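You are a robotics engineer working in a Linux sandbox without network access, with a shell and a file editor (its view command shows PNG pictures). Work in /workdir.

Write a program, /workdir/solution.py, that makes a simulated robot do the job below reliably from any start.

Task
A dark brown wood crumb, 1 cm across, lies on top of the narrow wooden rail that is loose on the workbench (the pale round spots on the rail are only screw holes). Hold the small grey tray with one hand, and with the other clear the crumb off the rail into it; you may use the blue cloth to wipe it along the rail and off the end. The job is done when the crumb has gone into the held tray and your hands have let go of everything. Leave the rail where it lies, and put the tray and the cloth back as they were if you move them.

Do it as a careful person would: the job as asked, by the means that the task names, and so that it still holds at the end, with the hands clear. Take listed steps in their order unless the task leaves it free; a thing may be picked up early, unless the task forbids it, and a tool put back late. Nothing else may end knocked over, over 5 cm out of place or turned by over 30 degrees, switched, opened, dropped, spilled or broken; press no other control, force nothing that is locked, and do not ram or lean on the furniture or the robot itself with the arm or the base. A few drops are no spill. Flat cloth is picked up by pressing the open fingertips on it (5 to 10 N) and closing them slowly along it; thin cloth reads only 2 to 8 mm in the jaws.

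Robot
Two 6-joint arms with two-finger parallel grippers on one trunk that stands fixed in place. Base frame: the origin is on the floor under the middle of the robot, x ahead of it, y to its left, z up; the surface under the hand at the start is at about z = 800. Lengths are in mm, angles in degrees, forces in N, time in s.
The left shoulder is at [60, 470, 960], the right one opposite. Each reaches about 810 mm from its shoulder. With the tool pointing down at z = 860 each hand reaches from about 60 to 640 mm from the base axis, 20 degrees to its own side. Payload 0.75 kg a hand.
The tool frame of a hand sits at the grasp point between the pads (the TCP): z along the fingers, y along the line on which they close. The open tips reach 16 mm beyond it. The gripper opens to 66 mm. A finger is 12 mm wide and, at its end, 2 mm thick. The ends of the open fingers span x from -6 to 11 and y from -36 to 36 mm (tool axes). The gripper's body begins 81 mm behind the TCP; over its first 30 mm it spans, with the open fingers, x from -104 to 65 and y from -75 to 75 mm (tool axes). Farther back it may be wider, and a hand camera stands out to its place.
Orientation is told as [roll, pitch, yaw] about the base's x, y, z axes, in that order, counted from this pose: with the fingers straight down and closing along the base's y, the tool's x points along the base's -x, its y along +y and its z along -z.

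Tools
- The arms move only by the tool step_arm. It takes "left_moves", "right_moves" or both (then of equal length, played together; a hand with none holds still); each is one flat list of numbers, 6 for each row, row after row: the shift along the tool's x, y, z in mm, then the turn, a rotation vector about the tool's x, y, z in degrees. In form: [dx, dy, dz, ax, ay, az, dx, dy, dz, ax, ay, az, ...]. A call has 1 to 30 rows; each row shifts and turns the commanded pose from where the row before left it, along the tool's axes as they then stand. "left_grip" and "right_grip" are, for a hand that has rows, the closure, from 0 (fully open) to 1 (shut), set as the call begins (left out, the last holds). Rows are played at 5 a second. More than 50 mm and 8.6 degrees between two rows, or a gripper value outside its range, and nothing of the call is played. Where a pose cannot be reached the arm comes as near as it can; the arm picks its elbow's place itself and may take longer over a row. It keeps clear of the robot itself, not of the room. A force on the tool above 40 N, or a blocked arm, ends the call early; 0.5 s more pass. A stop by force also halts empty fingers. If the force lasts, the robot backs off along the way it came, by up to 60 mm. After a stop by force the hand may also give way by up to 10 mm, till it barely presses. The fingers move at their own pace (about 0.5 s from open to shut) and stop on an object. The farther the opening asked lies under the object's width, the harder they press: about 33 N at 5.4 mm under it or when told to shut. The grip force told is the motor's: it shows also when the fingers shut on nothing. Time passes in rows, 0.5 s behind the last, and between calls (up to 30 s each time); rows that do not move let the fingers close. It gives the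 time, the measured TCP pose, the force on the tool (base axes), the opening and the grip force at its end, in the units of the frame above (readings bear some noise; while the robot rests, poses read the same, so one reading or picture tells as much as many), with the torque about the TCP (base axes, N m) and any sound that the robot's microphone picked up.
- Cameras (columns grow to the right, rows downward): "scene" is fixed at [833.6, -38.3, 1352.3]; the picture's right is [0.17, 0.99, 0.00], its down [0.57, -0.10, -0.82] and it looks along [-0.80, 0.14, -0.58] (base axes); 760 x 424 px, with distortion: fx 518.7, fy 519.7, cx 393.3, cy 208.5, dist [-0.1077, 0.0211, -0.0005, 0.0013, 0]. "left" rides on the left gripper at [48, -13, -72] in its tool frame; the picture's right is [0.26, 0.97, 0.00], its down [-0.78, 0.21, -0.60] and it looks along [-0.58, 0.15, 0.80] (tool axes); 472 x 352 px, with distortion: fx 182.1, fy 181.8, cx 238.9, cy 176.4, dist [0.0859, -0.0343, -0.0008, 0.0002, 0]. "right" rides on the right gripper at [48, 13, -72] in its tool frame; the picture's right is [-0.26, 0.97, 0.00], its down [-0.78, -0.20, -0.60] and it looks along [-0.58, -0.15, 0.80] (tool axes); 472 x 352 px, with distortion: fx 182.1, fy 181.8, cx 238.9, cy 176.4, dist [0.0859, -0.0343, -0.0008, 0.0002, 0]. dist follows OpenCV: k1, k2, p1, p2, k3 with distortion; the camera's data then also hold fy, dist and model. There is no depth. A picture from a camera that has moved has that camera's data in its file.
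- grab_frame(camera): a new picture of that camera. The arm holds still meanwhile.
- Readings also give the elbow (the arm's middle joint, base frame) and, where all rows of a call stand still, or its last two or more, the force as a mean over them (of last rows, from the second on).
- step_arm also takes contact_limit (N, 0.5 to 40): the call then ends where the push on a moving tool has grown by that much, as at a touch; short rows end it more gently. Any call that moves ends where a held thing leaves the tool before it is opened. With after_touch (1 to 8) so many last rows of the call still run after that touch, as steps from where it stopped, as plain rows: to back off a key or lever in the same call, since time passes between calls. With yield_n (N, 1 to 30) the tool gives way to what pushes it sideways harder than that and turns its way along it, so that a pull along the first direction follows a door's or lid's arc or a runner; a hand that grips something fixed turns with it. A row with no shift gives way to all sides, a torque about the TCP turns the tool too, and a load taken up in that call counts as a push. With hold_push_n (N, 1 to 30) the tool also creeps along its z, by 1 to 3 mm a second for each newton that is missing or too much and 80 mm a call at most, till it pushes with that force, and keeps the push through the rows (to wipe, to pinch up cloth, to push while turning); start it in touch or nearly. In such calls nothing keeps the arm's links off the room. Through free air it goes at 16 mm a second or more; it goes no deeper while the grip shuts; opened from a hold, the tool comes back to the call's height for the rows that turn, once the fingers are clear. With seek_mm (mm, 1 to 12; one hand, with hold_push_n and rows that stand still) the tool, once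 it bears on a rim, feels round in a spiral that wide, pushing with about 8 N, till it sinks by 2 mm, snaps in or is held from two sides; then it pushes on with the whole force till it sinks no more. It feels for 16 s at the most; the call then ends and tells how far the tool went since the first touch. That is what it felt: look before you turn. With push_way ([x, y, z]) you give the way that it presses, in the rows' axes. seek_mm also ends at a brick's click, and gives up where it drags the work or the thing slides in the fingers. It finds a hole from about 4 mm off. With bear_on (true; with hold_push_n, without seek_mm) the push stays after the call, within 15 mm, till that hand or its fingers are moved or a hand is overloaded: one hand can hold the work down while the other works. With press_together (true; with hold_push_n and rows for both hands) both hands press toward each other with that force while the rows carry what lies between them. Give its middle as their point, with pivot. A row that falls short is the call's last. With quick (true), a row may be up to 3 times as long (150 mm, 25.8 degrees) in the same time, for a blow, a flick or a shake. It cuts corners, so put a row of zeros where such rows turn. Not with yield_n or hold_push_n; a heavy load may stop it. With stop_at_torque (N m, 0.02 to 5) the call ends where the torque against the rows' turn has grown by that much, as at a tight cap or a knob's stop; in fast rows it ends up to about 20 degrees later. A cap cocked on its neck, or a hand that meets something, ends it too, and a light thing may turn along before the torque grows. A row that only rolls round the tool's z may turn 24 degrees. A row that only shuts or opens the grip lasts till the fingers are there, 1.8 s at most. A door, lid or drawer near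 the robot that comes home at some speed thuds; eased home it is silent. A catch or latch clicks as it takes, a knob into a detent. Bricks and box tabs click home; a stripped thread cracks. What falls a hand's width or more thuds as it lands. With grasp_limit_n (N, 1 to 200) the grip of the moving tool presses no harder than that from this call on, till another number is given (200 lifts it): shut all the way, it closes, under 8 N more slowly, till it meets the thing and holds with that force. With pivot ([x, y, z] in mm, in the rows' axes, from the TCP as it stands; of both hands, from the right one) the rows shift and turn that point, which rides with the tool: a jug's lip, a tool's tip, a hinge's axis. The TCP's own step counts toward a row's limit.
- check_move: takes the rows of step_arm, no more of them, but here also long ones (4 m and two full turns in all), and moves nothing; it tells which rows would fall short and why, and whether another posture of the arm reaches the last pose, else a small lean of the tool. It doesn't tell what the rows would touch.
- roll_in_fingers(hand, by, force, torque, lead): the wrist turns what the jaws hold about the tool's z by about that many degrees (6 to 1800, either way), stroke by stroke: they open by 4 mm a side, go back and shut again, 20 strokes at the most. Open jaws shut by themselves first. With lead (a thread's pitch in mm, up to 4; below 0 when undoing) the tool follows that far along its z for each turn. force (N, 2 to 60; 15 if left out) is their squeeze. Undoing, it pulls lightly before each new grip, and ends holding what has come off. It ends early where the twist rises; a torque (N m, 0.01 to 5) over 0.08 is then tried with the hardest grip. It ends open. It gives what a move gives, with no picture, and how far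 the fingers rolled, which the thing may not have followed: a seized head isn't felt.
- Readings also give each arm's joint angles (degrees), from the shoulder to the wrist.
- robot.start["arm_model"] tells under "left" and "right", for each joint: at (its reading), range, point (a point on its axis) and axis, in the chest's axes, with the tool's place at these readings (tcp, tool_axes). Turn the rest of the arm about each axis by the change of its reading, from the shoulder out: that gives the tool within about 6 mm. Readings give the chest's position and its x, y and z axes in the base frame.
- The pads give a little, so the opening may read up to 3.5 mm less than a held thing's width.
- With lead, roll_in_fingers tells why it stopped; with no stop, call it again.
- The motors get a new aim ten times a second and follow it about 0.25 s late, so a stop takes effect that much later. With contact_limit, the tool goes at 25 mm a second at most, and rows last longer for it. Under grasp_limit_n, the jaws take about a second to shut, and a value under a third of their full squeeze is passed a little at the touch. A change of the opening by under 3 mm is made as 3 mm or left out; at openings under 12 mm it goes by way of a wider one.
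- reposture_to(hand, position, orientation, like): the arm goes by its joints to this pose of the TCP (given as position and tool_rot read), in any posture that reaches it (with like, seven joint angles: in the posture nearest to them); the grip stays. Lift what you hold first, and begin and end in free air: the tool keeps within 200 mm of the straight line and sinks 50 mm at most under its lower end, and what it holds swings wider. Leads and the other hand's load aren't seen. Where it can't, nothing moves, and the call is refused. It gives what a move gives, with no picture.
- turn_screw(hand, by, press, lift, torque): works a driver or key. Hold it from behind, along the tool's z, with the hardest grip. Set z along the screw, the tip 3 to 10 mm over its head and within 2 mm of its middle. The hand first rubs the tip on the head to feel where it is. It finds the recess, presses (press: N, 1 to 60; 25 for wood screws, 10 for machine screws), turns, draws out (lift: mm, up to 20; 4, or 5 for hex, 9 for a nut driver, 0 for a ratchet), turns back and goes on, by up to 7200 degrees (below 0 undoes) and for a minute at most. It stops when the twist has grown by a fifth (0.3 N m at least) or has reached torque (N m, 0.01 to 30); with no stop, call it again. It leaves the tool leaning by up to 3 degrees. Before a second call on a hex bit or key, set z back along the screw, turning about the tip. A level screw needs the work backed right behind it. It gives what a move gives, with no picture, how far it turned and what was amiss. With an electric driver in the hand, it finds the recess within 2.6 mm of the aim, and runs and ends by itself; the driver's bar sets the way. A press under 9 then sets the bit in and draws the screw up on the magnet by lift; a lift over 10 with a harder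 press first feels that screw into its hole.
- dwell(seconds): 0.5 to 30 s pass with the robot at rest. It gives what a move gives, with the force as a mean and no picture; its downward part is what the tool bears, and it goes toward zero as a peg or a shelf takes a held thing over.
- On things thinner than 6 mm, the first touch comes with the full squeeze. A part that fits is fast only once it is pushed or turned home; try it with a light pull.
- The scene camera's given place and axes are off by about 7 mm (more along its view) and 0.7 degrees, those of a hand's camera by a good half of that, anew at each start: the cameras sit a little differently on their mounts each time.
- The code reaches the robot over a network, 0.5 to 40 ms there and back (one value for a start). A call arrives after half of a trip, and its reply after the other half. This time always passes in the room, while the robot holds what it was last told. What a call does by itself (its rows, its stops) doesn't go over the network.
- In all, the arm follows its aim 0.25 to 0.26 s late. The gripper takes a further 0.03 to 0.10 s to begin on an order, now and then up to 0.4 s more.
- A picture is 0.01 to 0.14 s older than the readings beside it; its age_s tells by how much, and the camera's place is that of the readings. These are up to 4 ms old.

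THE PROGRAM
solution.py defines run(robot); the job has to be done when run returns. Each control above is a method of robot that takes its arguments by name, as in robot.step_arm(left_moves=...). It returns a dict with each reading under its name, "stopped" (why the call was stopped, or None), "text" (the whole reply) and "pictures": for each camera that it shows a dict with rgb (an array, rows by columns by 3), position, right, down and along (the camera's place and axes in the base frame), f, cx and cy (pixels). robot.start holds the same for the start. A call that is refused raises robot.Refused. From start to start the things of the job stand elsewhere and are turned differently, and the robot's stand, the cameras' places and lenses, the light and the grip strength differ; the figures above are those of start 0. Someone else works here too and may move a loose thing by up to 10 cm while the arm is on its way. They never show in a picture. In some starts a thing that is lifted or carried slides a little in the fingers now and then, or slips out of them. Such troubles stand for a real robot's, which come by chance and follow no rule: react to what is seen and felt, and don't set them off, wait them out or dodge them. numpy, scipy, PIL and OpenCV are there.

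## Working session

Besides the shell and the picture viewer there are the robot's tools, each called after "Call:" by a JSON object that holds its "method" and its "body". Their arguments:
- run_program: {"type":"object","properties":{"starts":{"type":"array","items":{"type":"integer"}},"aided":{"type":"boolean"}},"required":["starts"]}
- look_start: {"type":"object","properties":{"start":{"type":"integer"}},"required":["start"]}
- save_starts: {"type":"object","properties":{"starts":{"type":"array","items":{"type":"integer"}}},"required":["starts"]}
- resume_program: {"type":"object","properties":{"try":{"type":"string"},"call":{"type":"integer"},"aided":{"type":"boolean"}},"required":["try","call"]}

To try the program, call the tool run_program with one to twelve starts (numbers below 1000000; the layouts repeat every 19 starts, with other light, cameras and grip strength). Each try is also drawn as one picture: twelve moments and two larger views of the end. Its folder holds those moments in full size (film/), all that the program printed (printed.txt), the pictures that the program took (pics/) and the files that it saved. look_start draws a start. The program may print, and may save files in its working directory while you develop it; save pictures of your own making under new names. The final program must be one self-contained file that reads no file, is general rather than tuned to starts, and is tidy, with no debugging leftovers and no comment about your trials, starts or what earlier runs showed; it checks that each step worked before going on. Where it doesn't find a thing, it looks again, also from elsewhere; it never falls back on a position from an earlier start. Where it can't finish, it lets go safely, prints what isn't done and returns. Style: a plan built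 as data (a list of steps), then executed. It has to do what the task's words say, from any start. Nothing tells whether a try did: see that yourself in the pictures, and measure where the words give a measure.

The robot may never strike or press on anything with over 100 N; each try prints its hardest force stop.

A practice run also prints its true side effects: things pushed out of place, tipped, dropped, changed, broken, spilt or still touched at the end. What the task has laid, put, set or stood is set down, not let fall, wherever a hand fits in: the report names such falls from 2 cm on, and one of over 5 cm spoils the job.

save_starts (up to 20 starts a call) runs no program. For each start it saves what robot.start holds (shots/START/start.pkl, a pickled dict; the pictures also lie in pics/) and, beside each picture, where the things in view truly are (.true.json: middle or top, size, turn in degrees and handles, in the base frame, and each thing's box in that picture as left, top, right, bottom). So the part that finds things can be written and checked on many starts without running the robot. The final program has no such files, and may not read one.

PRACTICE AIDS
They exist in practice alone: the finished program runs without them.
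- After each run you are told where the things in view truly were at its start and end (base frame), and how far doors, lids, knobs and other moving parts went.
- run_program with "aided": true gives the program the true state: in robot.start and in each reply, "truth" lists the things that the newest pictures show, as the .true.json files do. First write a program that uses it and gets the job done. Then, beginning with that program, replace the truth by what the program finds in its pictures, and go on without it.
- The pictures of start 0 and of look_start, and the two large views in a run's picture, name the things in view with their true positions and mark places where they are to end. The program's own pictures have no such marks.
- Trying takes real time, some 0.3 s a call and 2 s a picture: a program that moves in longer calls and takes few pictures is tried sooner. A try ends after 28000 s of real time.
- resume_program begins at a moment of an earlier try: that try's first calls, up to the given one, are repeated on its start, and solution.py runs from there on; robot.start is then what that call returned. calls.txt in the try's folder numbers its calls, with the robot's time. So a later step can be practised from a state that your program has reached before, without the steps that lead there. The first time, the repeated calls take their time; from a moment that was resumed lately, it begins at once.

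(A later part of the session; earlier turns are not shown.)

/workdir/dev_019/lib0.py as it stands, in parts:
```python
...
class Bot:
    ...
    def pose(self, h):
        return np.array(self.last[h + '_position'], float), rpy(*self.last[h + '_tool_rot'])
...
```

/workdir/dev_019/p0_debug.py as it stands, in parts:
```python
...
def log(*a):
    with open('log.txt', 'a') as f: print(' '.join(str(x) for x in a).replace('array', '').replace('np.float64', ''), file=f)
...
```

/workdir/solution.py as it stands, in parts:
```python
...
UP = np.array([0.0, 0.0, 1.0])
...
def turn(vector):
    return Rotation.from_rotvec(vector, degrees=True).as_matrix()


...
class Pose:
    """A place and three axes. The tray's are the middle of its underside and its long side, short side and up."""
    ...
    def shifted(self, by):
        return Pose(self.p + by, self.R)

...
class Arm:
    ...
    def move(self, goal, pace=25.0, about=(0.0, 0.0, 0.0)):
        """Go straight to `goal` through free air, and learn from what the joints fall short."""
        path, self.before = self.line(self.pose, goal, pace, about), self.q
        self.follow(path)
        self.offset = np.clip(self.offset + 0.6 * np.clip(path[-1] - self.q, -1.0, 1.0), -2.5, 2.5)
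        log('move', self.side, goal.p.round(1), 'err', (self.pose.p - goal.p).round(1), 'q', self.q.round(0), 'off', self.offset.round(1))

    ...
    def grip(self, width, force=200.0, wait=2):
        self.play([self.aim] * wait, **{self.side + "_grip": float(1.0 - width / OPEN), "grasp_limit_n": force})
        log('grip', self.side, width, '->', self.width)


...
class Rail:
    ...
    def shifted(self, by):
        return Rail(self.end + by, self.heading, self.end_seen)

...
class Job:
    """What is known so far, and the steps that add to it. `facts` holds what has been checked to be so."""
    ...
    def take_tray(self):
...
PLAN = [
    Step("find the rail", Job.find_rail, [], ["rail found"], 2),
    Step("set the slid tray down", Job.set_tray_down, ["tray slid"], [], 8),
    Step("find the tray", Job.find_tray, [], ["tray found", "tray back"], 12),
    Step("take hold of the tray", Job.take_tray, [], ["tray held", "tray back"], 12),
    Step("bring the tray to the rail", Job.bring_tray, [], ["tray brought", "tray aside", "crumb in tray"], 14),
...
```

Call:
{"method": "run_program", "body": {"starts": [95,96,97,98,99,100,101,102,103,104,105,106], "aided": true}}

```text
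start 95: the program ran to its end; ended at 127 s after 112 calls; force stops 0; side effects: none; picture: runs/029_start95/film.png
truly, at the start (base frame, mm): screw tray middle [367.0, 100.0, 816.0], turned -166.0 degrees; bung chip middle [420.0, -30.0, 840.0], turned 90.0 degrees; aft toe rail middle [420.0, -300.0, 819.0], turned 90.0 degrees; microfibre cloth middle [449.0, 401.0, 803.0], its own corners [[636.0, 256.0, 804.0], [593.0, 577.0, 803.0], [273.0, 540.0, 804.0], [315.0, 220.0, 803.0]], 100% lying open; flat pry bar middle [625.0, -131.0, 812.0], turned 90.0 degrees
truly, at the end (base frame, mm): screw tray middle [370.0, 97.0, 816.0], turned -165.0 degrees; bung chip middle [322.0, 88.0, 807.0], turned -46.0 degrees; aft toe rail middle [419.0, -300.0, 819.0], turned 90.0 degrees; flat pry bar middle [625.0, -131.0, 812.0], turned 90.0 degrees; spare pack release button middle [473.0, -390.0, 825.0], slid to -0.0 (shut 0.0, open 4.0); microfibre cloth middle [449.0, 401.0, 803.0], its own corners [[636.0, 256.0, 804.0], [593.0, 577.0, 803.0], [273.0, 540.0, 804.0], [315.0, 220.0, 803.0]], 100% lying open; battery pack middle [530.0, -390.0, 822.0], turned 180.0 degrees; forward toe rail middle [688.0, -352.0, 819.0], turned 90.0 degrees; toe rail screw middle [688.0, 293.0, 807.0], turned 90.0 degrees; battery charger middle [560.0, -535.0, 824.0], turned 90.0 degrees; sanding block middle [755.0, 310.0, 815.0], turned 92.0 degrees
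truly, parts that move: spare pack release button slides from 0 (shut) to 4 (open) mm: -0 at the start, -0 to -0 on the way, -0 at the end
Done: the crumb is in the tray, and the tray is back in its place.

start 96: the program ran to its end; ended at 104 s after 98 calls; force stops 0; side effects: none; picture: runs/029_start96/film.png
truly, at the start (base frame, mm): screw tray middle [410.0, 134.0, 816.0], turned 152.0 degrees; bung chip middle [420.0, -30.0, 840.0], turned 90.0 degrees; aft toe rail middle [420.0, -300.0, 819.0], turned 90.0 degrees; microfibre cloth middle [449.0, 401.0, 803.0], its own corners [[636.0, 256.0, 804.0], [593.0, 577.0, 803.0], [273.0, 540.0, 804.0], [315.0, 220.0, 803.0]], 100% lying open; flat pry bar middle [625.0, -131.0, 812.0], turned 90.0 degrees; spare pack release button middle [473.0, -390.0, 825.0], slid to -0.0 (shut 0.0, open 4.0); toe rail screw middle [688.0, 293.0, 807.0], turned 90.0 degrees; toe rail screw middle [688.0, 62.0, 807.0], turned 90.0 degrees; battery pack middle [530.0, -390.0, 822.0], turned 180.0 degrees
truly, at the end (base frame, mm): screw tray middle [408.0, 131.0, 816.0], turned 152.0 degrees; bung chip middle [371.0, 113.0, 806.0], turned 65.0 degrees; aft toe rail middle [420.0, -300.0, 819.0], turned 90.0 degrees; microfibre cloth middle [449.0, 401.0, 803.0], its own corners [[636.0, 256.0, 804.0], [593.0, 577.0, 803.0], [273.0, 540.0, 804.0], [315.0, 220.0, 803.0]], 100% lying open; flat pry bar middle [625.0, -131.0, 812.0], turned 90.0 degrees; spare pack release button middle [473.0, -390.0, 825.0], slid to -0.0 (shut 0.0, open 4.0); battery pack middle [530.0, -390.0, 822.0], turned 180.0 degrees; forward toe rail middle [688.0, -352.0, 819.0], turned 90.0 degrees; battery charger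 middle [560.0, -535.0, 824.0], turned 90.0 degrees
truly, parts that move: spare pack release button slides from 0 (shut) to 4 (open) mm: -0 at the start, -0 to -0 on the way, -0 at the end
Done: the crumb is in the tray, and the tray is back in its place.

start 97: the program ran to its end; ended at 110 s after 99 calls; force stops 0; side effects: none; picture: runs/029_start97/film.png
truly, at the start (base frame, mm): screw tray middle [526.0, 69.0, 816.0], turned -142.0 degrees; bung chip middle [420.0, -80.0, 840.0], turned 90.0 degrees; microfibre cloth middle [449.0, 351.0, 803.0], its own corners [[636.0, 206.0, 804.0], [593.0, 527.0, 803.0], [273.0, 490.0, 804.0], [315.0, 170.0, 803.0]], 100% lying open; aft toe rail middle [420.0, -350.0, 819.0], turned 90.0 degrees; toe rail screw middle [688.0, 243.0, 807.0], turned 90.0 degrees
truly, at the end (base frame, mm): screw tray middle [530.0, 69.0, 816.0], turned -143.0 degrees; bung chip middle [554.0, 48.0, 806.0], turned 146.0 degrees; aft toe rail middle [420.0, -350.0, 819.0], turned 90.0 degrees; toe rail screw middle [688.0, 243.0, 807.0], turned 90.0 degrees; toe rail screw middle [688.0, 12.0, 807.0], turned 90.0 degrees; flat pry bar middle [625.0, -181.0, 812.0], turned 90.0 degrees; spare pack release button middle [473.0, -440.0, 825.0], slid to -0.0 (shut 0.0, open 4.0); microfibre cloth middle [449.0, 351.0, 803.0], its own corners [[636.0, 206.0, 804.0], [593.0, 527.0, 803.0], [273.0, 490.0, 804.0], [315.0, 170.0, 803.0]], 100% lying open; long screwdriver middle [745.0, -31.0, 813.0], turned -92.0 degrees; battery pack middle [530.0, -440.0, 822.0], turned 180.0 degrees; sanding block middle [755.0, 260.0, 815.0], turned 92.0 degrees; forward toe rail middle [688.0, -402.0, 819.0], turned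 90.0 degrees; toe rail screw middle [688.0, 473.0, 807.0], turned 90.0 degrees; sponge middle [760.0, 450.0, 816.0]; battery charger middle [560.0, -585.0, 824.0], turned 90.0 degrees
truly, parts that move: spare pack release button slides from 0 (shut) to 4 (open) mm: -0 at the start, -0 to -0 on the way, -0 at the end
Done: the crumb is in the tray, and the tray is back in its place.

start 98: the program ran to its end; ended at 118 s after 103 calls; force stops 0; side effects: none; picture: runs/029_start98/film.png
truly, at the start (base frame, mm): screw tray middle [345.0, 69.0, 816.0], turned 6.0 degrees; bung chip middle [470.0, -30.0, 840.0], turned 90.0 degrees; aft toe rail middle [470.0, -300.0, 819.0], turned 90.0 degrees; flat pry bar middle [675.0, -131.0, 812.0], turned 90.0 degrees; microfibre cloth middle [499.0, 401.0, 803.0], its own corners [[686.0, 256.0, 804.0], [643.0, 577.0, 803.0], [323.0, 540.0, 804.0], [365.0, 220.0, 803.0]], 100% lying open; battery pack middle [580.0, -390.0, 822.0], turned 180.0 degrees
truly, at the end (base frame, mm): screw tray middle [345.0, 64.0, 816.0], turned 8.0 degrees; bung chip middle [346.0, 40.0, 806.0], turned 91.0 degrees; aft toe rail middle [469.0, -300.0, 819.0], turned 90.0 degrees; flat pry bar middle [675.0, -131.0, 812.0], turned 90.0 degrees; spare pack release button middle [523.0, -390.0, 825.0], slid to -0.0 (shut 0.0, open 4.0); battery pack middle [580.0, -390.0, 822.0], turned 180.0 degrees; microfibre cloth middle [499.0, 401.0, 803.0], its own corners [[686.0, 256.0, 804.0], [643.0, 577.0, 803.0], [323.0, 540.0, 804.0], [365.0, 220.0, 803.0]], 100% lying open; forward toe rail middle [738.0, -352.0, 819.0], turned 90.0 degrees; toe rail screw middle [738.0, 62.0, 807.0], turned 90.0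 degrees; battery charger middle [610.0, -535.0, 824.0], turned 90.0 degrees
truly, parts that move: spare pack release button slides from 0 (shut) to 4 (open) mm: -0 at the start, -0 to -0 on the way, -0 at the end
Done: the crumb is in the tray, and the tray is back in its place.

start 99: the program ran to its end; ended at 126 s after 111 calls; force stops 0; side effects: none; picture: runs/029_start99/film.png
truly, at the start (base frame, mm): screw tray middle [286.0, 102.0, 816.0], turned 39.0 degrees; bung chip middle [420.0, -30.0, 840.0], turned 90.0 degrees; aft toe rail middle [420.0, -300.0, 819.0], turned 90.0 degrees; microfibre cloth middle [449.0, 401.0, 803.0], its own corners [[636.0, 256.0, 804.0], [593.0, 577.0, 803.0], [272.0, 540.0, 804.0], [315.0, 220.0, 803.0]], 100% lying open; flat pry bar middle [625.0, -131.0, 812.0], turned 90.0 degrees
truly, at the end (base frame, mm): screw tray middle [288.0, 100.0, 816.0], turned 39.0 degrees; bung chip middle [247.0, 70.0, 806.0], turned -174.0 degrees; aft toe rail middle [420.0, -302.0, 819.0], turned 90.0 degrees; spare pack release button middle [473.0, -390.0, 825.0], slid to -0.0 (shut 0.0, open 4.0); flat pry bar middle [625.0, -131.0, 812.0], turned 90.0 degrees; battery pack middle [530.0, -390.0, 822.0], turned -180.0 degrees; microfibre cloth middle [449.0, 401.0, 803.0], its own corners [[636.0, 256.0, 804.0], [593.0, 577.0, 803.0], [272.0, 540.0, 804.0], [315.0, 220.0, 803.0]], 100% lying open; forward toe rail middle [688.0, -352.0, 819.0], turned 90.0 degrees; battery charger middle [560.0, -535.0, 824.0], turned 90.0 degrees
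truly, parts that move: spare pack release button slides from 0 (shut) to 4 (open) mm: -0 at the start, -0 to -0 on the way, -0 at the end
Done: the crumb is in the tray, and the tray is back in its place.

start 100: the program ran to its end; ended at 132 s after 114 calls; force stops 0; side effects: none; picture: runs/029_start100/film.png
truly, at the start (base frame, mm): screw tray middle [312.0, 17.0, 816.0], turned 24.0 degrees; bung chip middle [420.0, -30.0, 840.0], turned 90.0 degrees; aft toe rail middle [420.0, -300.0, 819.0], turned 90.0 degrees; spare pack release button middle [473.0, -390.0, 825.0], slid to -0.0 (shut 0.0, open 4.0); flat pry bar middle [625.0, -131.0, 812.0], turned 90.0 degrees; microfibre cloth middle [449.0, 401.0, 803.0], its own corners [[636.0, 256.0, 804.0], [593.0, 577.0, 803.0], [273.0, 540.0, 804.0], [315.0, 220.0, 803.0]], 100% lying open; battery pack middle [530.0, -390.0, 822.0], turned 180.0 degrees
truly, at the end (base frame, mm): screw tray middle [311.0, 13.0, 816.0], turned 24.0 degrees; bung chip middle [293.0, 0.0, 807.0], turned 4.0 degrees; aft toe rail middle [420.0, -300.0, 819.0], turned 90.0 degrees; flat pry bar middle [625.0, -131.0, 812.0], turned 90.0 degrees; spare pack release button middle [473.0, -390.0, 825.0], slid to -0.0 (shut 0.0, open 4.0); battery pack middle [530.0, -390.0, 822.0], turned 180.0 degrees; forward toe rail middle [688.0, -352.0, 819.0], turned 90.0 degrees; microfibre cloth middle [449.0, 401.0, 803.0], its own corners [[636.0, 256.0, 804.0], [593.0, 577.0, 803.0], [273.0, 540.0, 804.0], [315.0, 220.0, 803.0]], 100% lying open; battery charger middle [560.0, -535.0, 824.0], turned 90.0 degrees
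truly, parts that move: spare pack release button slides from 0 (shut) to 4 (open) mm: -0 at the start, -0 to -0 on the way, -0 at the end
Done: the crumb is in the tray, and the tray is back in its place.

start 101: the program ran to its end; ended at 113 s after 104 calls; force stops 0; side effects: none; picture: runs/029_start101/film.png
truly, at the start (base frame, mm): screw tray middle [567.0, 106.0, 816.0], turned -83.0 degrees; bung chip middle [470.0, -30.0, 840.0], turned 90.0 degrees; microfibre cloth middle [499.0, 401.0, 803.0], its own corners [[686.0, 256.0, 804.0], [643.0, 577.0, 803.0], [323.0, 540.0, 804.0], [365.0, 220.0, 803.0]], 100% lying open; aft toe rail middle [470.0, -300.0, 819.0], turned 90.0 degrees; spare pack release button middle [523.0, -390.0, 825.0], slid to -0.0 (shut 0.0, open 4.0); flat pry bar middle [675.0, -131.0, 812.0], turned 90.0 degrees; battery pack middle [580.0, -390.0, 822.0], turned 180.0 degrees; toe rail screw middle [738.0, 293.0, 807.0], turned 90.0 degrees
truly, at the end (base frame, mm): screw tray middle [567.0, 104.0, 816.0], turned -83.0 degrees; bung chip middle [568.0, 56.0, 806.0], turned 77.0 degrees; aft toe rail middle [469.0, -301.0, 819.0], turned 90.0 degrees; toe rail screw middle [738.0, 293.0, 807.0], turned 90.0 degrees; flat pry bar middle [675.0, -131.0, 812.0], turned 90.0 degrees; spare pack release button middle [523.0, -390.0, 825.0], slid to -0.0 (shut 0.0, open 4.0); microfibre cloth middle [499.0, 401.0, 803.0], its own corners [[686.0, 256.0, 804.0], [643.0, 577.0, 803.0], [323.0, 540.0, 804.0], [365.0, 220.0, 803.0]], 100% lying open; battery pack middle [580.0, -390.0, 822.0], turned 180.0 degrees; sanding block middle [805.0, 310.0, 815.0], turned 92.0 degrees; forward toe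 rail middle [738.0, -352.0, 819.0], turned 90.0 degrees; toe rail screw middle [738.0, 523.0, 807.0], turned 90.0 degrees; battery charger middle [610.0, -535.0, 824.0], turned 90.0 degrees; sponge middle [810.0, 500.0, 816.0]
truly, parts that move: spare pack release button slides from 0 (shut) to 4 (open) mm: -0 at the start, -0 to -0 on the way, -0 at the end
Done: the crumb is in the tray, and the tray is back in its place.

start 102: the program ran to its end; ended at 149 s after 142 calls; force stops 0; side effects: none; picture: runs/029_start102/film.png
truly, at the start (base frame, mm): screw tray middle [381.0, 132.0, 816.0], turned -49.0 degrees; aft toe rail middle [420.0, -300.0, 819.0], turned 90.0 degrees; flat pry bar middle [625.0, -131.0, 812.0], turned 90.0 degrees; microfibre cloth middle [449.0, 401.0, 803.0], its own corners [[636.0, 256.0, 804.0], [593.0, 577.0, 803.0], [273.0, 540.0, 804.0], [315.0, 220.0, 803.0]], 100% lying open; toe rail screw middle [688.0, 62.0, 807.0], turned 90.0 degrees; spare pack release button middle [473.0, -390.0, 825.0], slid to -0.0 (shut 0.0, open 4.0); battery pack middle [530.0, -390.0, 822.0], turned 180.0 degrees
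truly, at the end (base frame, mm): screw tray middle [385.0, 133.0, 816.0], turned -49.0 degrees; bung chip middle [360.0, 112.0, 806.0], turned 52.0 degrees; aft toe rail middle [420.0, -300.0, 819.0], turned 90.0 degrees; microfibre cloth middle [449.0, 401.0, 803.0], its own corners [[636.0, 256.0, 804.0], [593.0, 577.0, 803.0], [273.0, 540.0, 804.0], [315.0, 220.0, 803.0]], 100% lying open; flat pry bar middle [625.0, -131.0, 812.0], turned 90.0 degrees; spare pack release button middle [473.0, -390.0, 825.0], slid to -0.0 (shut 0.0, open 4.0); battery pack middle [530.0, -390.0, 822.0], turned 180.0 degrees; forward toe rail middle [688.0, -352.0, 819.0], turned 90.0 degrees; long screwdriver middle [745.0, 19.0, 813.0], turned -92.0 degrees; battery charger middle [560.0, -535.0, 824.0], turned 90.0 degrees; rubber mallet middle [795.0, -390.0, 825.0], turned 93.0 degrees
truly, parts that move: spare pack release button slides from 0 (shut) to 4 (open) mm: -0 at the start, -0 to -0 on the way, -0 at the end
Setback (bring the tray to the rail): the tray has slid in the fingers
Done: the crumb is in the tray, and the tray is back in its place.

start 103: the program ran to its end; ended at 115 s after 117 calls; force stops 0; side effects: none; picture: runs/029_start103/film.png
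truly, at the start (base frame, mm): screw tray middle [430.0, 104.0, 816.0], turned -93.0 degrees; bung chip middle [420.0, -30.0, 840.0], turned 90.0 degrees; aft toe rail middle [420.0, -300.0, 819.0], turned 90.0 degrees; microfibre cloth middle [449.0, 401.0, 803.0], its own corners [[636.0, 256.0, 804.0], [593.0, 577.0, 803.0], [273.0, 540.0, 804.0], [315.0, 220.0, 803.0]], 100% lying open; spare pack release button middle [473.0, -390.0, 825.0], slid to -0.0 (shut 0.0, open 4.0); flat pry bar middle [625.0, -131.0, 812.0], turned 90.0 degrees; toe rail screw middle [688.0, 293.0, 807.0], turned 90.0 degrees; toe rail screw middle [688.0, 62.0, 807.0], turned 90.0 degrees; battery pack middle [530.0, -390.0, 822.0], turned 180.0 degrees; long screwdriver middle [745.0, 19.0, 813.0], turned -92.0 degrees; sanding block middle [755.0, 310.0, 815.0], turned 92.0 degrees
truly, at the end (base frame, mm): screw tray middle [431.0, 101.0, 816.0], turned -93.0 degrees; bung chip middle [430.0, 48.0, 806.0], turned -150.0 degrees; aft toe rail middle [420.0, -302.0, 819.0], turned 90.0 degrees; flat pry bar middle [625.0, -131.0, 812.0], turned 90.0 degrees; spare pack release button middle [473.0, -390.0, 825.0], slid to -0.0 (shut 0.0, open 4.0); microfibre cloth middle [449.0, 401.0, 803.0], its own corners [[636.0, 256.0, 804.0], [593.0, 577.0, 803.0], [273.0, 540.0, 804.0], [315.0, 220.0, 803.0]], 100% lying open; battery pack middle [530.0, -390.0, 822.0], turned 180.0 degrees; toe rail screw middle [688.0, 293.0, 807.0], turned 90.0 degrees; forward toe rail middle [688.0, -352.0, 819.0], turned 90.0 degrees; battery charger middle [560.0, -535.0, 824.0], turned 90.0 degrees
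truly, parts that move: spare pack release button slides from 0 (shut) to 4 (open) mm: -0 at the start, -0 to -0 on the way, -0 at the end
Done: the crumb is in the tray, and the tray is back in its place.

start 104: the program ran to its end; ended at 124 s after 115 calls; force stops 0; side effects: none; picture: runs/029_start104/film.png
truly, at the start (base frame, mm): screw tray middle [364.0, 63.0, 816.0], turned -53.0 degrees; microfibre cloth middle [499.0, 351.0, 803.0], its own corners [[686.0, 206.0, 804.0], [643.0, 527.0, 803.0], [323.0, 490.0, 804.0], [365.0, 170.0, 803.0]], 100% lying open; aft toe rail middle [470.0, -350.0, 819.0], turned 90.0 degrees
truly, at the end (base frame, mm): screw tray middle [364.0, 60.0, 816.0], turned -52.0 degrees; bung chip middle [340.0, 46.0, 806.0], turned 29.0 degrees; aft toe rail middle [470.0, -351.0, 819.0], turned 90.0 degrees; flat pry bar middle [675.0, -181.0, 812.0], turned 90.0 degrees; spare pack release button middle [523.0, -440.0, 825.0], slid to -0.0 (shut 0.0, open 4.0); battery pack middle [580.0, -440.0, 822.0], turned 180.0 degrees; microfibre cloth middle [499.0, 351.0, 803.0], its own corners [[686.0, 206.0, 804.0], [643.0, 527.0, 803.0], [323.0, 490.0, 804.0], [365.0, 170.0, 803.0]], 100% lying open; forward toe rail middle [738.0, -402.0, 819.0], turned 90.0 degrees; battery charger middle [610.0, -585.0, 824.0], turned 90.0 degrees; toe rail screw middle [738.0, 243.0, 807.0], turned 90.0 degrees
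truly, parts that move: spare pack release button slides from 0 (shut) to 4 (open) mm: -0 at the start, -0 to -0 on the way, -0 at the end
Done: the crumb is in the tray, and the tray is back in its place.

start 105: the program ran to its end; ended at 117 s after 114 calls; force stops 0; side effects: none; picture: runs/029_start105/film.png
truly, at the start (base frame, mm): screw tray middle [504.0, 97.0, 816.0], turned 3.0 degrees; aft toe rail middle [470.0, -300.0, 819.0], turned 90.0 degrees; spare pack release button middle [523.0, -390.0, 825.0], slid to -0.0 (shut 0.0, open 4.0); microfibre cloth middle [499.0, 401.0, 803.0], its own corners [[686.0, 256.0, 804.0], [643.0, 577.0, 803.0], [322.0, 540.0, 804.0], [365.0, 220.0, 803.0]], 100% lying open; flat pry bar middle [675.0, -131.0, 812.0], turned 90.0 degrees; battery pack middle [580.0, -390.0, 822.0], turned -180.0 degrees
truly, at the end (base frame, mm): screw tray middle [505.0, 96.0, 816.0], turned 3.0 degrees; bung chip middle [497.0, 64.0, 806.0], turned -3.0 degrees; aft toe rail middle [470.0, -298.0, 819.0], turned 90.0 degrees; spare pack release button middle [523.0, -390.0, 825.0], slid to -0.0 (shut 0.0, open 4.0); flat pry bar middle [675.0, -131.0, 812.0], turned 90.0 degrees; microfibre cloth middle [499.0, 401.0, 803.0], its own corners [[686.0, 256.0, 804.0], [643.0, 577.0, 803.0], [322.0, 540.0, 804.0], [365.0, 220.0, 803.0]], 100% lying open; battery pack middle [580.0, -390.0, 822.0], turned -180.0 degrees; forward toe rail middle [738.0, -352.0, 819.0], turned 90.0 degrees; battery charger middle [610.0, -535.0, 824.0], turned 90.0 degrees
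truly, parts that move: spare pack release button slides from 0 (shut) to 4 (open) mm: -0 at the start, -0 to -0 on the way, -0 at the end
Done: the crumb is in the tray, and the tray is back in its place.

start 106: the program ran to its end; ended at 111 s after 101 calls; force stops 0; side effects: none; picture: runs/029_start106/film.png
truly, at the start (base frame, mm): screw tray middle [309.0, 93.0, 816.0], turned -43.0 degrees; bung chip middle [420.0, -30.0, 840.0], turned 90.0 degrees; aft toe rail middle [420.0, -300.0, 819.0], turned 90.0 degrees; microfibre cloth middle [449.0, 401.0, 803.0], its own corners [[636.0, 256.0, 804.0], [593.0, 577.0, 803.0], [273.0, 540.0, 804.0], [315.0, 220.0, 803.0]], 100% lying open; flat pry bar middle [625.0, -131.0, 812.0], turned 90.0 degrees; spare pack release button middle [473.0, -390.0, 825.0], slid to -0.0 (shut 0.0, open 4.0)
truly, at the end (base frame, mm): screw tray middle [307.0, 91.0, 816.0], turned -44.0 degrees; bung chip middle [288.0, 84.0, 806.0], turned 56.0 degrees; aft toe rail middle [419.0, -299.0, 819.0], turned 90.0 degrees; flat pry bar middle [625.0, -131.0, 812.0], turned 90.0 degrees; spare pack release button middle [473.0, -390.0, 825.0], slid to -0.0 (shut 0.0, open 4.0); battery pack middle [530.0, -390.0, 822.0], turned 180.0 degrees; microfibre cloth middle [449.0, 401.0, 803.0], its own corners [[636.0, 256.0, 804.0], [593.0, 577.0, 803.0], [273.0, 540.0, 804.0], [315.0, 220.0, 803.0]], 100% lying open; forward toe rail middle [688.0, -352.0, 819.0], turned 90.0 degrees; battery charger middle [560.0, -535.0, 824.0], turned 90.0 degrees
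truly, parts that move: spare pack release button slides from 0 (shut) to 4 (open) mm: -0 at the start, -0 to -0 on the way, -0 at the end
Done: the crumb is in the tray, and the tray is back in its place.
```

```bash
cd /workdir
cp -r dev dev_029
```

```text
(no output)
```

Call:
{"method": "run_program", "body": {"starts": [107,108,109,111,113,110,112,129,131,148,150,167], "aided": true}}

```text
start 107: the program ran to its end; ended at 113 s after 95 calls; force stops 0; side effects: none; picture: runs/030_start107/film.png
truly, at the start (base frame, mm): screw tray middle [305.0, 153.0, 816.0], turned -162.0 degrees; bung chip middle [420.0, -30.0, 840.0], turned 90.0 degrees; microfibre cloth middle [449.0, 401.0, 803.0], its own corners [[636.0, 256.0, 804.0], [593.0, 577.0, 803.0], [272.0, 540.0, 804.0], [315.0, 220.0, 803.0]], 100% lying open; aft toe rail middle [420.0, -300.0, 819.0], turned 90.0 degrees; flat pry bar middle [625.0, -131.0, 812.0], turned 90.0 degrees
truly, at the end (base frame, mm): screw tray middle [305.0, 157.0, 816.0], turned -161.0 degrees; bung chip middle [263.0, 144.0, 806.0], turned -147.0 degrees; aft toe rail middle [420.0, -300.0, 819.0], turned 90.0 degrees; flat pry bar middle [625.0, -131.0, 812.0], turned 90.0 degrees; spare pack release button middle [473.0, -390.0, 825.0], slid to -0.0 (shut 0.0, open 4.0); microfibre cloth middle [449.0, 401.0, 803.0], its own corners [[636.0, 256.0, 804.0], [593.0, 577.0, 803.0], [272.0, 540.0, 804.0], [315.0, 220.0, 803.0]], 100% lying open; battery pack middle [530.0, -390.0, 822.0], turned -180.0 degrees; forward toe rail middle [688.0, -352.0, 819.0], turned 90.0 degrees; toe rail screw middle [688.0, 62.0, 807.0], turned 90.0 degrees; battery charger middle [560.0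, -535.0, 824.0], turned 90.0 degrees; toe rail screw middle [688.0, 293.0, 807.0], turned 90.0 degrees; rubber mallet middle [795.0, -390.0, 825.0], turned 93.0 degrees
truly, parts that move: spare pack release button slides from 0 (shut) to 4 (open) mm: -0 at the start, -0 to -0 on the way, -0 at the end
Done: the crumb is in the tray, and the tray is back in its place.

start 108: the program ran to its end; ended at 112 s after 104 calls; force stops 0; side effects: none; picture: runs/030_start108/film.png
truly, at the start (base frame, mm): screw tray middle [565.0, 155.0, 816.0], turned -156.0 degrees; aft toe rail middle [470.0, -300.0, 819.0], turned 90.0 degrees; microfibre cloth middle [499.0, 401.0, 803.0], its own corners [[686.0, 256.0, 804.0], [643.0, 577.0, 803.0], [323.0, 540.0, 804.0], [365.0, 220.0, 803.0]], 100% lying open
truly, at the end (base frame, mm): screw tray middle [568.0, 153.0, 816.0], turned -156.0 degrees; bung chip middle [582.0, 139.0, 806.0], turned -130.0 degrees; aft toe rail middle [470.0, -302.0, 819.0], turned 90.0 degrees; microfibre cloth middle [499.0, 401.0, 803.0], its own corners [[686.0, 256.0, 804.0], [643.0, 577.0, 803.0], [323.0, 540.0, 804.0], [365.0, 220.0, 803.0]], 100% lying open; flat pry bar middle [675.0, -131.0, 812.0], turned 90.0 degrees; spare pack release button middle [523.0, -390.0, 825.0], slid to -0.0 (shut 0.0, open 4.0); toe rail screw middle [738.0, 62.0, 807.0], turned 90.0 degrees; battery pack middle [580.0, -390.0, 822.0], turned 180.0 degrees; sanding block middle [805.0, 310.0, 815.0], turned 92.0 degrees; long screwdriver middle [795.0, 19.0, 813.0], turned -92.0 degrees; forward toe rail middle [738.0, -352.0, 819.0], turned 90.0 degrees; battery charger middle [610.0, -535.0, 824.0], turned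 90.0 degrees; rubber mallet middle [845.0, -390.0, 825.0], turned 93.0 degrees; oil pot middle [960.0, 95.0, 828.0], turned 90.0 degrees
truly, parts that move: spare pack release button slides from 0 (shut) to 4 (open) mm: -0 at the start, -0 to -0 on the way, -0 at the end
Done: the crumb is in the tray, and the tray is back in its place.

start 109: the program ran to its end; ended at 114 s after 101 calls; force stops 0; side effects: none; picture: runs/030_start109/film.png
truly, at the start (base frame, mm): screw tray middle [511.0, 113.0, 816.0], turned 44.0 degrees; aft toe rail middle [420.0, -300.0, 819.0], turned 90.0 degrees; microfibre cloth middle [449.0, 401.0, 803.0], its own corners [[636.0, 256.0, 804.0], [593.0, 577.0, 803.0], [272.0, 540.0, 804.0], [315.0, 220.0, 803.0]], 100% lying open; flat pry bar middle [625.0, -131.0, 812.0], turned 90.0 degrees
truly, at the end (base frame, mm): screw tray middle [513.0, 110.0, 816.0], turned 44.0 degrees; bung chip middle [530.0, 78.0, 807.0], turned 124.0 degrees; aft toe rail middle [420.0, -299.0, 819.0], turned 90.0 degrees; toe rail screw middle [688.0, 293.0, 807.0], turned 90.0 degrees; flat pry bar middle [625.0, -131.0, 812.0], turned 90.0 degrees; spare pack release button middle [473.0, -390.0, 825.0], slid to -0.0 (shut 0.0, open 4.0); toe rail screw middle [688.0, 62.0, 807.0], turned 90.0 degrees; microfibre cloth middle [449.0, 401.0, 803.0], its own corners [[636.0, 256.0, 804.0], [593.0, 577.0, 803.0], [272.0, 540.0, 804.0], [315.0, 220.0, 803.0]], 100% lying open; battery pack middle [530.0, -390.0, 822.0], turned -180.0 degrees; long screwdriver middle [745.0, 19.0, 813.0], turned -92.0 degrees; sanding block middle [755.0, 310.0, 815.0], turned 92.0 degrees; forward toe rail middle [688.0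, -352.0, 819.0], turned 90.0 degrees; toe rail screw middle [688.0, 523.0, 807.0], turned 90.0 degrees; battery charger middle [560.0, -535.0, 824.0], turned 90.0 degrees; sponge middle [760.0, 500.0, 816.0]
truly, parts that move: spare pack release button slides from 0 (shut) to 4 (open) mm: -0 at the start, -0 to -0 on the way, -0 at the end
Done: the crumb is in the tray, and the tray is back in its place.

start 111: the program ran to its end; ended at 114 s after 111 calls; force stops 0; side effects: none; picture: runs/030_start111/film.png
truly, at the start (base frame, mm): screw tray middle [368.0, 105.0, 816.0], turned -19.0 degrees; bung chip middle [420.0, -30.0, 840.0], turned 90.0 degrees; aft toe rail middle [420.0, -300.0, 819.0], turned 90.0 degrees; flat pry bar middle [625.0, -131.0, 812.0], turned 90.0 degrees; microfibre cloth middle [449.0, 401.0, 803.0], its own corners [[636.0, 256.0, 804.0], [593.0, 577.0, 803.0], [273.0, 540.0, 804.0], [315.0, 220.0, 803.0]], 100% lying open; battery pack middle [530.0, -390.0, 822.0], turned 180.0 degrees; toe rail screw middle [688.0, 62.0, 807.0], turned 90.0 degrees
truly, at the end (base frame, mm): screw tray middle [367.0, 102.0, 816.0], turned -19.0 degrees; bung chip middle [348.0, 80.0, 806.0], turned -5.0 degrees; aft toe rail middle [419.0, -300.0, 819.0], turned 90.0 degrees; flat pry bar middle [625.0, -131.0, 812.0], turned 90.0 degrees; spare pack release button middle [473.0, -390.0, 825.0], slid to -0.0 (shut 0.0, open 4.0); battery pack middle [530.0, -390.0, 822.0], turned 180.0 degrees; microfibre cloth middle [449.0, 401.0, 803.0], its own corners [[636.0, 256.0, 804.0], [593.0, 577.0, 803.0], [273.0, 540.0, 804.0], [315.0, 220.0, 803.0]], 100% lying open; forward toe rail middle [688.0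, -352.0, 819.0], turned 90.0 degrees; battery charger middle [560.0, -535.0, 824.0], turned 90.0 degrees
truly, parts that move: spare pack release button slides from 0 (shut) to 4 (open) mm: -0 at the start, -0 to -0 on the way, -0 at the end
Done: the crumb is in the tray, and the tray is back in its place.

start 113: the program ran to its end; ended at 116 s after 107 calls; force stops 0; side effects: none; picture: runs/030_start113/film.png
truly, at the start (base frame, mm): screw tray middle [365.0, 78.0, 816.0], turned -129.0 degrees; bung chip middle [470.0, -80.0, 840.0], turned 90.0 degrees; microfibre cloth middle [499.0, 351.0, 803.0], its own corners [[686.0, 206.0, 804.0], [643.0, 527.0, 803.0], [323.0, 490.0, 804.0], [365.0, 170.0, 803.0]], 100% lying open; aft toe rail middle [470.0, -350.0, 819.0], turned 90.0 degrees; flat pry bar middle [675.0, -181.0, 812.0], turned 90.0 degrees; toe rail screw middle [738.0, 243.0, 807.0], turned 90.0 degrees; spare pack release button middle [523.0, -440.0, 825.0], slid to -0.0 (shut 0.0, open 4.0)
truly, at the end (base frame, mm): screw tray middle [366.0, 76.0, 816.0], turned -129.0 degrees; bung chip middle [345.0, 53.0, 806.0], turned 54.0 degrees; aft toe rail middle [470.0, -351.0, 819.0], turned 90.0 degrees; flat pry bar middle [675.0, -181.0, 812.0], turned 90.0 degrees; spare pack release button middle [523.0, -440.0, 825.0], slid to -0.0 (shut 0.0, open 4.0); microfibre cloth middle [499.0, 351.0, 803.0], its own corners [[686.0, 206.0, 804.0], [643.0, 527.0, 803.0], [323.0, 490.0, 804.0], [365.0, 170.0, 803.0]], 100% lying open; battery pack middle [580.0, -440.0, 822.0], turned 180.0 degrees; forward toe rail middle [738.0, -402.0, 819.0], turned 90.0 degrees; battery charger middle [610.0, -585.0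, 824.0], turned 90.0 degrees
truly, parts that move: spare pack release button slides from 0 (shut) to 4 (open) mm: -0 at the start, -0 to -0 on the way, -0 at the end
Done: the crumb is in the tray, and the tray is back in its place.

start 110: the program ran to its end; ended at 97 s after 84 calls; force stops 0; side effects: none; picture: runs/030_start110/film.png
truly, at the start (base frame, mm): screw tray middle [328.0, 136.0, 816.0], turned -102.0 degrees; bung chip middle [420.0, -80.0, 840.0], turned 90.0 degrees; aft toe rail middle [420.0, -350.0, 819.0], turned 90.0 degrees; flat pry bar middle [625.0, -181.0, 812.0], turned 90.0 degrees; microfibre cloth middle [449.0, 350.0, 803.0], its own corners [[637.0, 206.0, 804.0], [593.0, 527.0, 803.0], [272.0, 488.0, 804.0], [318.0, 170.0, 807.0]], 100% lying open; spare pack release button middle [473.0, -440.0, 825.0], slid to -0.0 (shut 0.0, open 4.0); toe rail screw middle [688.0, 12.0, 807.0], turned 90.0 degrees; battery pack middle [530.0, -440.0, 822.0], turned 180.0 degrees
truly, at the end (base frame, mm): screw tray middle [324.0, 133.0, 816.0], turned -101.0 degrees; bung chip middle [317.0, 110.0, 806.0], turned 82.0 degrees; aft toe rail middle [420.0, -349.0, 819.0], turned 90.0 degrees; microfibre cloth middle [447.0, 346.0, 803.0], its own corners [[631.0, 202.0, 805.0], [590.0, 523.0, 803.0], [270.0, 482.0, 804.0], [316.0, 166.0, 807.0]], 100% lying open; flat pry bar middle [625.0, -181.0, 812.0], turned 90.0 degrees; spare pack release button middle [473.0, -440.0, 825.0], slid to -0.0 (shut 0.0, open 4.0); battery pack middle [530.0, -440.0, 822.0], turned 180.0 degrees; forward toe rail middle [688.0, -402.0, 819.0], turned 90.0 degrees; battery charger middle [560.0, -585.0, 824.0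], turned 90.0 degrees
truly, parts that move: spare pack release button slides from 0 (shut) to 4 (open) mm: -0 at the start, -0 to -0 on the way, -0 at the end
Done: the crumb is in the tray, and the tray is back in its place.

start 112: the program ran to its end; ended at 105 s after 83 calls; force stops 0; side effects: none; picture: runs/030_start112/film.png
truly, at the start (base frame, mm): screw tray middle [323.0, 132.0, 816.0], turned 24.0 degrees; bung chip middle [420.0, -80.0, 840.0], turned 90.0 degrees; aft toe rail middle [420.0, -350.0, 819.0], turned 90.0 degrees; flat pry bar middle [625.0, -181.0, 812.0], turned 90.0 degrees; microfibre cloth middle [449.0, 351.0, 803.0], its own corners [[636.0, 206.0, 804.0], [593.0, 527.0, 803.0], [272.0, 489.0, 804.0], [316.0, 172.0, 807.0]], 100% lying open; toe rail screw middle [688.0, 12.0, 807.0], turned 90.0 degrees; spare pack release button middle [473.0, -440.0, 825.0], slid to -0.0 (shut 0.0, open 4.0); battery pack middle [530.0, -440.0, 822.0], turned -180.0 degrees
truly, at the end (base frame, mm): screw tray middle [322.0, 129.0, 818.0], turned 28.0 degrees; bung chip middle [295.0, 116.0, 808.0], turned 35.0 degrees; aft toe rail middle [420.0, -349.0, 819.0], turned 90.0 degrees; microfibre cloth middle [443.0, 342.0, 803.0], its own corners [[622.0, 198.0, 805.0], [585.0, 520.0, 803.0], [266.0, 470.0, 804.0], [331.0, 179.0, 819.0]], 98% lying open; flat pry bar middle [625.0, -181.0, 812.0], turned 90.0 degrees; spare pack release button middle [473.0, -440.0, 825.0], slid to -0.0 (shut 0.0, open 4.0); battery pack middle [530.0, -440.0, 822.0], turned -180.0 degrees; forward toe rail middle [688.0, -402.0, 819.0], turned 90.0 degrees; toe rail screw middle [688.0, 243.0, 807.0], turned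 90.0 degrees; battery charger middle [560.0, -585.0, 824.0], turned 90.0 degrees
truly, parts that move: spare pack release button slides from 0 (shut) to 4 (open) mm: -0 at the start, -0 to -0 on the way, -0 at the end
Done: the crumb is in the tray, and the tray is back in its place.

start 129: the program ran to its end; ended at 97 s after 84 calls; force stops 0; side effects: none; picture: runs/030_start129/film.png
truly, at the start (base frame, mm): screw tray middle [328.0, 136.0, 816.0], turned -102.0 degrees; bung chip middle [420.0, -80.0, 840.0], turned 90.0 degrees; microfibre cloth middle [449.0, 350.0, 803.0], its own corners [[637.0, 206.0, 804.0], [593.0, 527.0, 803.0], [272.0, 488.0, 804.0], [318.0, 170.0, 807.0]], 100% lying open; aft toe rail middle [420.0, -350.0, 819.0], turned 90.0 degrees
truly, at the end (base frame, mm): screw tray middle [330.0, 131.0, 816.0], turned -100.0 degrees; bung chip middle [323.0, 110.0, 806.0], turned 106.0 degrees; aft toe rail middle [420.0, -349.0, 819.0], turned 90.0 degrees; microfibre cloth middle [448.0, 346.0, 803.0], its own corners [[634.0, 204.0, 805.0], [589.0, 524.0, 803.0], [269.0, 479.0, 804.0], [321.0, 164.0, 807.0]], 100% lying open; flat pry bar middle [625.0, -181.0, 812.0], turned 90.0 degrees; spare pack release button middle [473.0, -440.0, 825.0], slid to -0.0 (shut 0.0, open 4.0); battery pack middle [530.0, -440.0, 822.0], turned 180.0 degrees; forward toe rail middle [688.0, -402.0, 819.0], turned 90.0 degrees; battery charger middle [560.0, -585.0, 824.0], turned 90.0 degrees
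truly, parts that move: spare pack release button slides from 0 (shut) to 4 (open) mm: -0 at the start, -0 to -0 on the way, -0 at the end
Done: the crumb is in the tray, and the tray is back in its place.

start 131: the program ran to its end; ended at 102 s after 80 calls; force stops 0; side effects: none; picture: runs/030_start131/film.png
truly, at the start (base frame, mm): screw tray middle [323.0, 132.0, 816.0], turned 24.0 degrees; bung chip middle [420.0, -80.0, 840.0], turned 90.0 degrees; microfibre cloth middle [449.0, 350.0, 803.0], its own corners [[636.0, 206.0, 804.0], [593.0, 527.0, 803.0], [272.0, 489.0, 804.0], [316.0, 172.0, 807.0]], 100% lying open; aft toe rail middle [420.0, -350.0, 819.0], turned 90.0 degrees; flat pry bar middle [625.0, -181.0, 812.0], turned 90.0 degrees; spare pack release button middle [473.0, -440.0, 825.0], slid to -0.0 (shut 0.0, open 4.0); toe rail screw middle [688.0, 12.0, 807.0], turned 90.0 degrees; battery pack middle [530.0, -440.0, 822.0], turned 180.0 degrees; toe rail screw middle [688.0, 243.0, 807.0], turned 90.0 degrees
truly, at the end (base frame, mm): screw tray middle [324.0, 130.0, 816.0], turned 25.0 degrees; bung chip middle [297.0, 119.0, 806.0], turned 33.0 degrees; aft toe rail middle [420.0, -349.0, 819.0], turned 90.0 degrees; microfibre cloth middle [446.0, 343.0, 803.0], its own corners [[627.0, 201.0, 805.0], [586.0, 523.0, 803.0], [267.0, 470.0, 804.0], [321.0, 173.0, 816.0]], 99% lying open; flat pry bar middle [625.0, -181.0, 812.0], turned 90.0 degrees; spare pack release button middle [473.0, -440.0, 825.0], slid to -0.0 (shut 0.0, open 4.0); battery pack middle [530.0, -440.0, 822.0], turned 180.0 degrees; forward toe rail middle [688.0, -402.0, 819.0], turned 90.0 degrees; battery charger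 middle [560.0, -585.0, 824.0], turned 90.0 degrees
truly, parts that move: spare pack release button slides from 0 (shut) to 4 (open) mm: -0 at the start, -0 to -0 on the way, -0 at the end
Done: the crumb is in the tray, and the tray is back in its place.

start 148: the program ran to its end; ended at 95 s after 83 calls; force stops 0; side effects: none; picture: runs/030_start148/film.png
truly, at the start (base frame, mm): screw tray middle [328.0, 136.0, 816.0], turned -102.0 degrees; bung chip middle [420.0, -80.0, 840.0], turned 90.0 degrees; microfibre cloth middle [449.0, 350.0, 803.0], its own corners [[637.0, 206.0, 804.0], [593.0, 527.0, 803.0], [272.0, 488.0, 804.0], [318.0, 170.0, 807.0]], 100% lying open; aft toe rail middle [420.0, -350.0, 819.0], turned 90.0 degrees; flat pry bar middle [625.0, -181.0, 812.0], turned 90.0 degrees; toe rail screw middle [688.0, 12.0, 807.0], turned 90.0 degrees; toe rail screw middle [688.0, 243.0, 807.0], turned 90.0 degrees; battery pack middle [530.0, -440.0, 822.0], turned 180.0 degrees
truly, at the end (base frame, mm): screw tray middle [327.0, 132.0, 816.0], turned -101.0 degrees; bung chip middle [319.0, 106.0, 806.0], turned 81.0 degrees; aft toe rail middle [420.0, -350.0, 819.0], turned 90.0 degrees; microfibre cloth middle [448.0, 346.0, 803.0], its own corners [[634.0, 204.0, 805.0], [590.0, 524.0, 803.0], [270.0, 481.0, 804.0], [321.0, 165.0, 807.0]], 100% lying open; flat pry bar middle [625.0, -181.0, 812.0], turned 90.0 degrees; spare pack release button middle [473.0, -440.0, 825.0], slid to -0.0 (shut 0.0, open 4.0); battery pack middle [530.0, -440.0, 822.0], turned 180.0 degrees; forward toe rail middle [688.0, -402.0, 819.0], turned 90.0 degrees; battery charger middle [560.0, -585.0, 824.0],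 turned 90.0 degrees
truly, parts that move: spare pack release button slides from 0 (shut) to 4 (open) mm: -0 at the start, -0 to -0 on the way, -0 at the end
Done: the crumb is in the tray, and the tray is back in its place.

start 150: the program ran to its end; ended at 134 s after 109 calls; force stops 0; side effects: none; picture: runs/030_start150/film.png
truly, at the start (base frame, mm): screw tray middle [323.0, 132.0, 816.0], turned 24.0 degrees; bung chip middle [420.0, -80.0, 840.0], turned 90.0 degrees; microfibre cloth middle [449.0, 351.0, 803.0], its own corners [[636.0, 206.0, 804.0], [593.0, 527.0, 803.0], [272.0, 489.0, 804.0], [316.0, 172.0, 807.0]], 100% lying open; aft toe rail middle [420.0, -350.0, 819.0], turned 90.0 degrees; flat pry bar middle [625.0, -181.0, 812.0], turned 90.0 degrees
truly, at the end (base frame, mm): screw tray middle [324.0, 132.0, 816.0], turned 24.0 degrees; bung chip middle [300.0, 121.0, 806.0], turned 34.0 degrees; aft toe rail middle [420.0, -349.0, 819.0], turned 90.0 degrees; microfibre cloth middle [446.0, 344.0, 804.0], its own corners [[626.0, 201.0, 805.0], [587.0, 523.0, 803.0], [268.0, 471.0, 804.0], [319.0, 173.0, 810.0]], 98% lying open; flat pry bar middle [625.0, -181.0, 812.0], turned 90.0 degrees; spare pack release button middle [473.0, -440.0, 825.0], slid to -0.0 (shut 0.0, open 4.0); battery pack middle [530.0, -440.0, 822.0], turned -180.0 degrees; forward toe rail middle [688.0, -402.0, 819.0], turned 90.0 degrees; battery charger middle [560.0, -585.0, 824.0], turned 90.0 degrees
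truly, parts that move: spare pack release button slides from 0 (shut) to 4 (open) mm: -0 at the start, -0 to -0 on the way, -0 at the end
Setback (bring the tray to the rail): the tray has slid in the fingers
Done: the crumb is in the tray, and the tray is back in its place.

start 167: the program ran to its end; ended at 101 s after 92 calls; force stops 0; side effects: none; picture: runs/030_start167/film.png
truly, at the start (base frame, mm): screw tray middle [328.0, 136.0, 816.0], turned -102.0 degrees; bung chip middle [420.0, -80.0, 840.0], turned 90.0 degrees; microfibre cloth middle [449.0, 350.0, 803.0], its own corners [[637.0, 206.0, 804.0], [593.0, 527.0, 803.0], [272.0, 488.0, 804.0], [318.0, 170.0, 807.0]], 100% lying open; toe rail screw middle [688.0, 243.0, 807.0], turned 90.0 degrees; aft toe rail middle [420.0, -350.0, 819.0], turned 90.0 degrees; toe rail screw middle [688.0, 12.0, 807.0], turned 90.0 degrees; flat pry bar middle [625.0, -181.0, 812.0], turned 90.0 degrees
truly, at the end (base frame, mm): screw tray middle [330.0, 133.0, 816.0], turned -101.0 degrees; bung chip middle [323.0, 108.0, 806.0], turned 101.0 degrees; aft toe rail middle [420.0, -349.0, 819.0], turned 90.0 degrees; microfibre cloth middle [448.0, 346.0, 803.0], its own corners [[635.0, 205.0, 805.0], [589.0, 525.0, 803.0], [269.0, 479.0, 804.0], [322.0, 166.0, 807.0]], 100% lying open; flat pry bar middle [625.0, -181.0, 812.0], turned 90.0 degrees; spare pack release button middle [473.0, -440.0, 825.0], slid to -0.0 (shut 0.0, open 4.0); battery pack middle [530.0, -440.0, 822.0], turned 180.0 degrees; forward toe rail middle [688.0, -402.0, 819.0], turned 90.0 degrees; battery charger middle [560.0, -585.0, 824.0], turned 90.0 degrees
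truly, parts that move: spare pack release button slides from 0 (shut) to 4 (open) mm: -0 at the start, -0 to -0 on the way, -0 at the end
Setback (pick the crumb off the rail): the crumb has moved
Done: the crumb is in the tray, and the tray is back in its place.
```

```bash
cd /workdir
python3 - <<'E'
import re,glob,numpy as np
for f in sorted(glob.glob('/workdir/runs/0*_start*/log.txt')):
    n=int(f.split('/')[-2][:3])
    if n<11 or n in (20,21,24,27): continue
    t0=c0=None; tm=cm=0; touched=False; held=False; slid=[]
    for l in open(f):
        if l.startswith('grip left 0.0'): held=True
        if l.startswith(('TOUCH','PINCH')): touched=True
        if l.startswith('LOOK'):
            m=re.search(r'tray \[(.*?)\]',l); c=re.search(r'chip \[(.*?)\]',l)
            if m and not held:
                t=np.array(eval('['+m.group(1)+']')); t0=t if t0 is None else t0; tm=max(tm,np.linalg.norm(t-t0))
            if c and not touched:
                t=np.array(eval('['+c.group(1)+']')); c0=t if c0 is None else c0; cm=max(cm,np.linalg.norm(t-c0))
        if 'SETBACK the tray' in l: slid.append(l[17:30].strip())
    if tm>8 or cm>8 or slid: print(f.split('/')[-2],'tray moved %d crumb moved %d'%(tm,cm),slid)
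E
```

```text
011_start10 tray moved 1 crumb moved 0 ['is not where', 'is not where', 'is not where', 'is not where', 'is not where', 'is not where', 'is not where', 'is not where']
011_start11 tray moved 0 crumb moved 83 ['is not in the', 'is not in the']
011_start13 tray moved 0 crumb moved 0 ['is not in the', 'is not where', 'is not where', 'is not where', 'is not where', 'is not in the', 'is not where', 'is not in the']
011_start2 tray moved 0 crumb moved 145 []
011_start5 tray moved 10 crumb moved 201 ['has moved', 'has moved', 'has moved', 'does not stan', 'is not where']
011_start8 tray moved 0 crumb moved 116 ['has moved']
013_start8 tray moved 0 crumb moved 39 []
014_start10 tray moved 0 crumb moved 32 ['does not come', 'does not come', 'does not come', 'does not come', 'does not come', 'does not come', 'does not come']
014_start13 tray moved 0 crumb moved 8 ['does not come']
014_start9 tray moved 0 crumb moved 71 ['does not come', 'does not come', 'does not come', 'does not come', 'does not come', 'does not come', 'does not come', 'does not come']
015_start0 tray moved 0 crumb moved 0 ['has slid in t']
015_start3 tray moved 0 crumb moved 0 ['has slid in t', 'has slid in t']
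016_start3 tray moved 0 crumb moved 51 []
019_start17 tray moved 0 crumb moved 0 ['does not stan', 'has slid in t']
025_start12 tray moved 0 crumb moved 140 []
025_start14 tray moved 0 crumb moved 1 ['has slid in t']
025_start3 tray moved 0 crumb moved 1 ['has slid in t']
025_start9 tray moved 0 crumb moved 1 ['has slid in t', 'has slid in t']
026_start10 tray moved 0 crumb moved 3 ['has slid in t']
026_start3 tray moved 0 crumb moved 0 ['has slid in t']
029_start102 tray moved 0 crumb moved 0 ['has slid in t']
030_start150 tray moved 0 crumb moved 1 ['has slid in t']
030_start167 tray moved 0 crumb moved 29 []
```

```bash
cd /workdir; cat > dev/t_drop.py <<'E'

# ---- dev harness: the tray is dropped once, in one of several steps; or is believed to be elsewhere
job_run = run
def run(robot):
    mode = int(abs(robot.start['right_position'][0]) * 10) % 4
    log('HARNESS mode', mode); print('mode', mode)
    done = []
    def drop(job):
        done.append(1); log('HARNESS drop')
        job.left.grip(12.0, wait=3)
        job.left.move(job.left.pose.shifted(UP * 8), pace=8.0)
        job.left.grip(0.0, wait=3)
    move_tray, choose = Job.move_tray, choose_grip
    def mt(job, goal, pace):
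        move_tray(job, goal, pace)
        phase = 2 if 'crumb in tray' in job.facts else 1 if 'crumb found' in job.facts else 0
        if phase == mode and not done: drop(job)
    Job.move_tray = mt
    if mode == 3:
        step = PLAN[3]
        def take(job):
            if not done:
                done.append(1); job.tray = Pose(job.tray.p + [45, 60, 0], turn(UP * 25) @ job.tray.R)
            Job.take_tray(job)
        PLAN[3] = step._replace(action=take)
    job_run(robot)
E
cat dev/p[0-4]*.py dev/t_drop.py > solution.py
```

```text
(no output)
```

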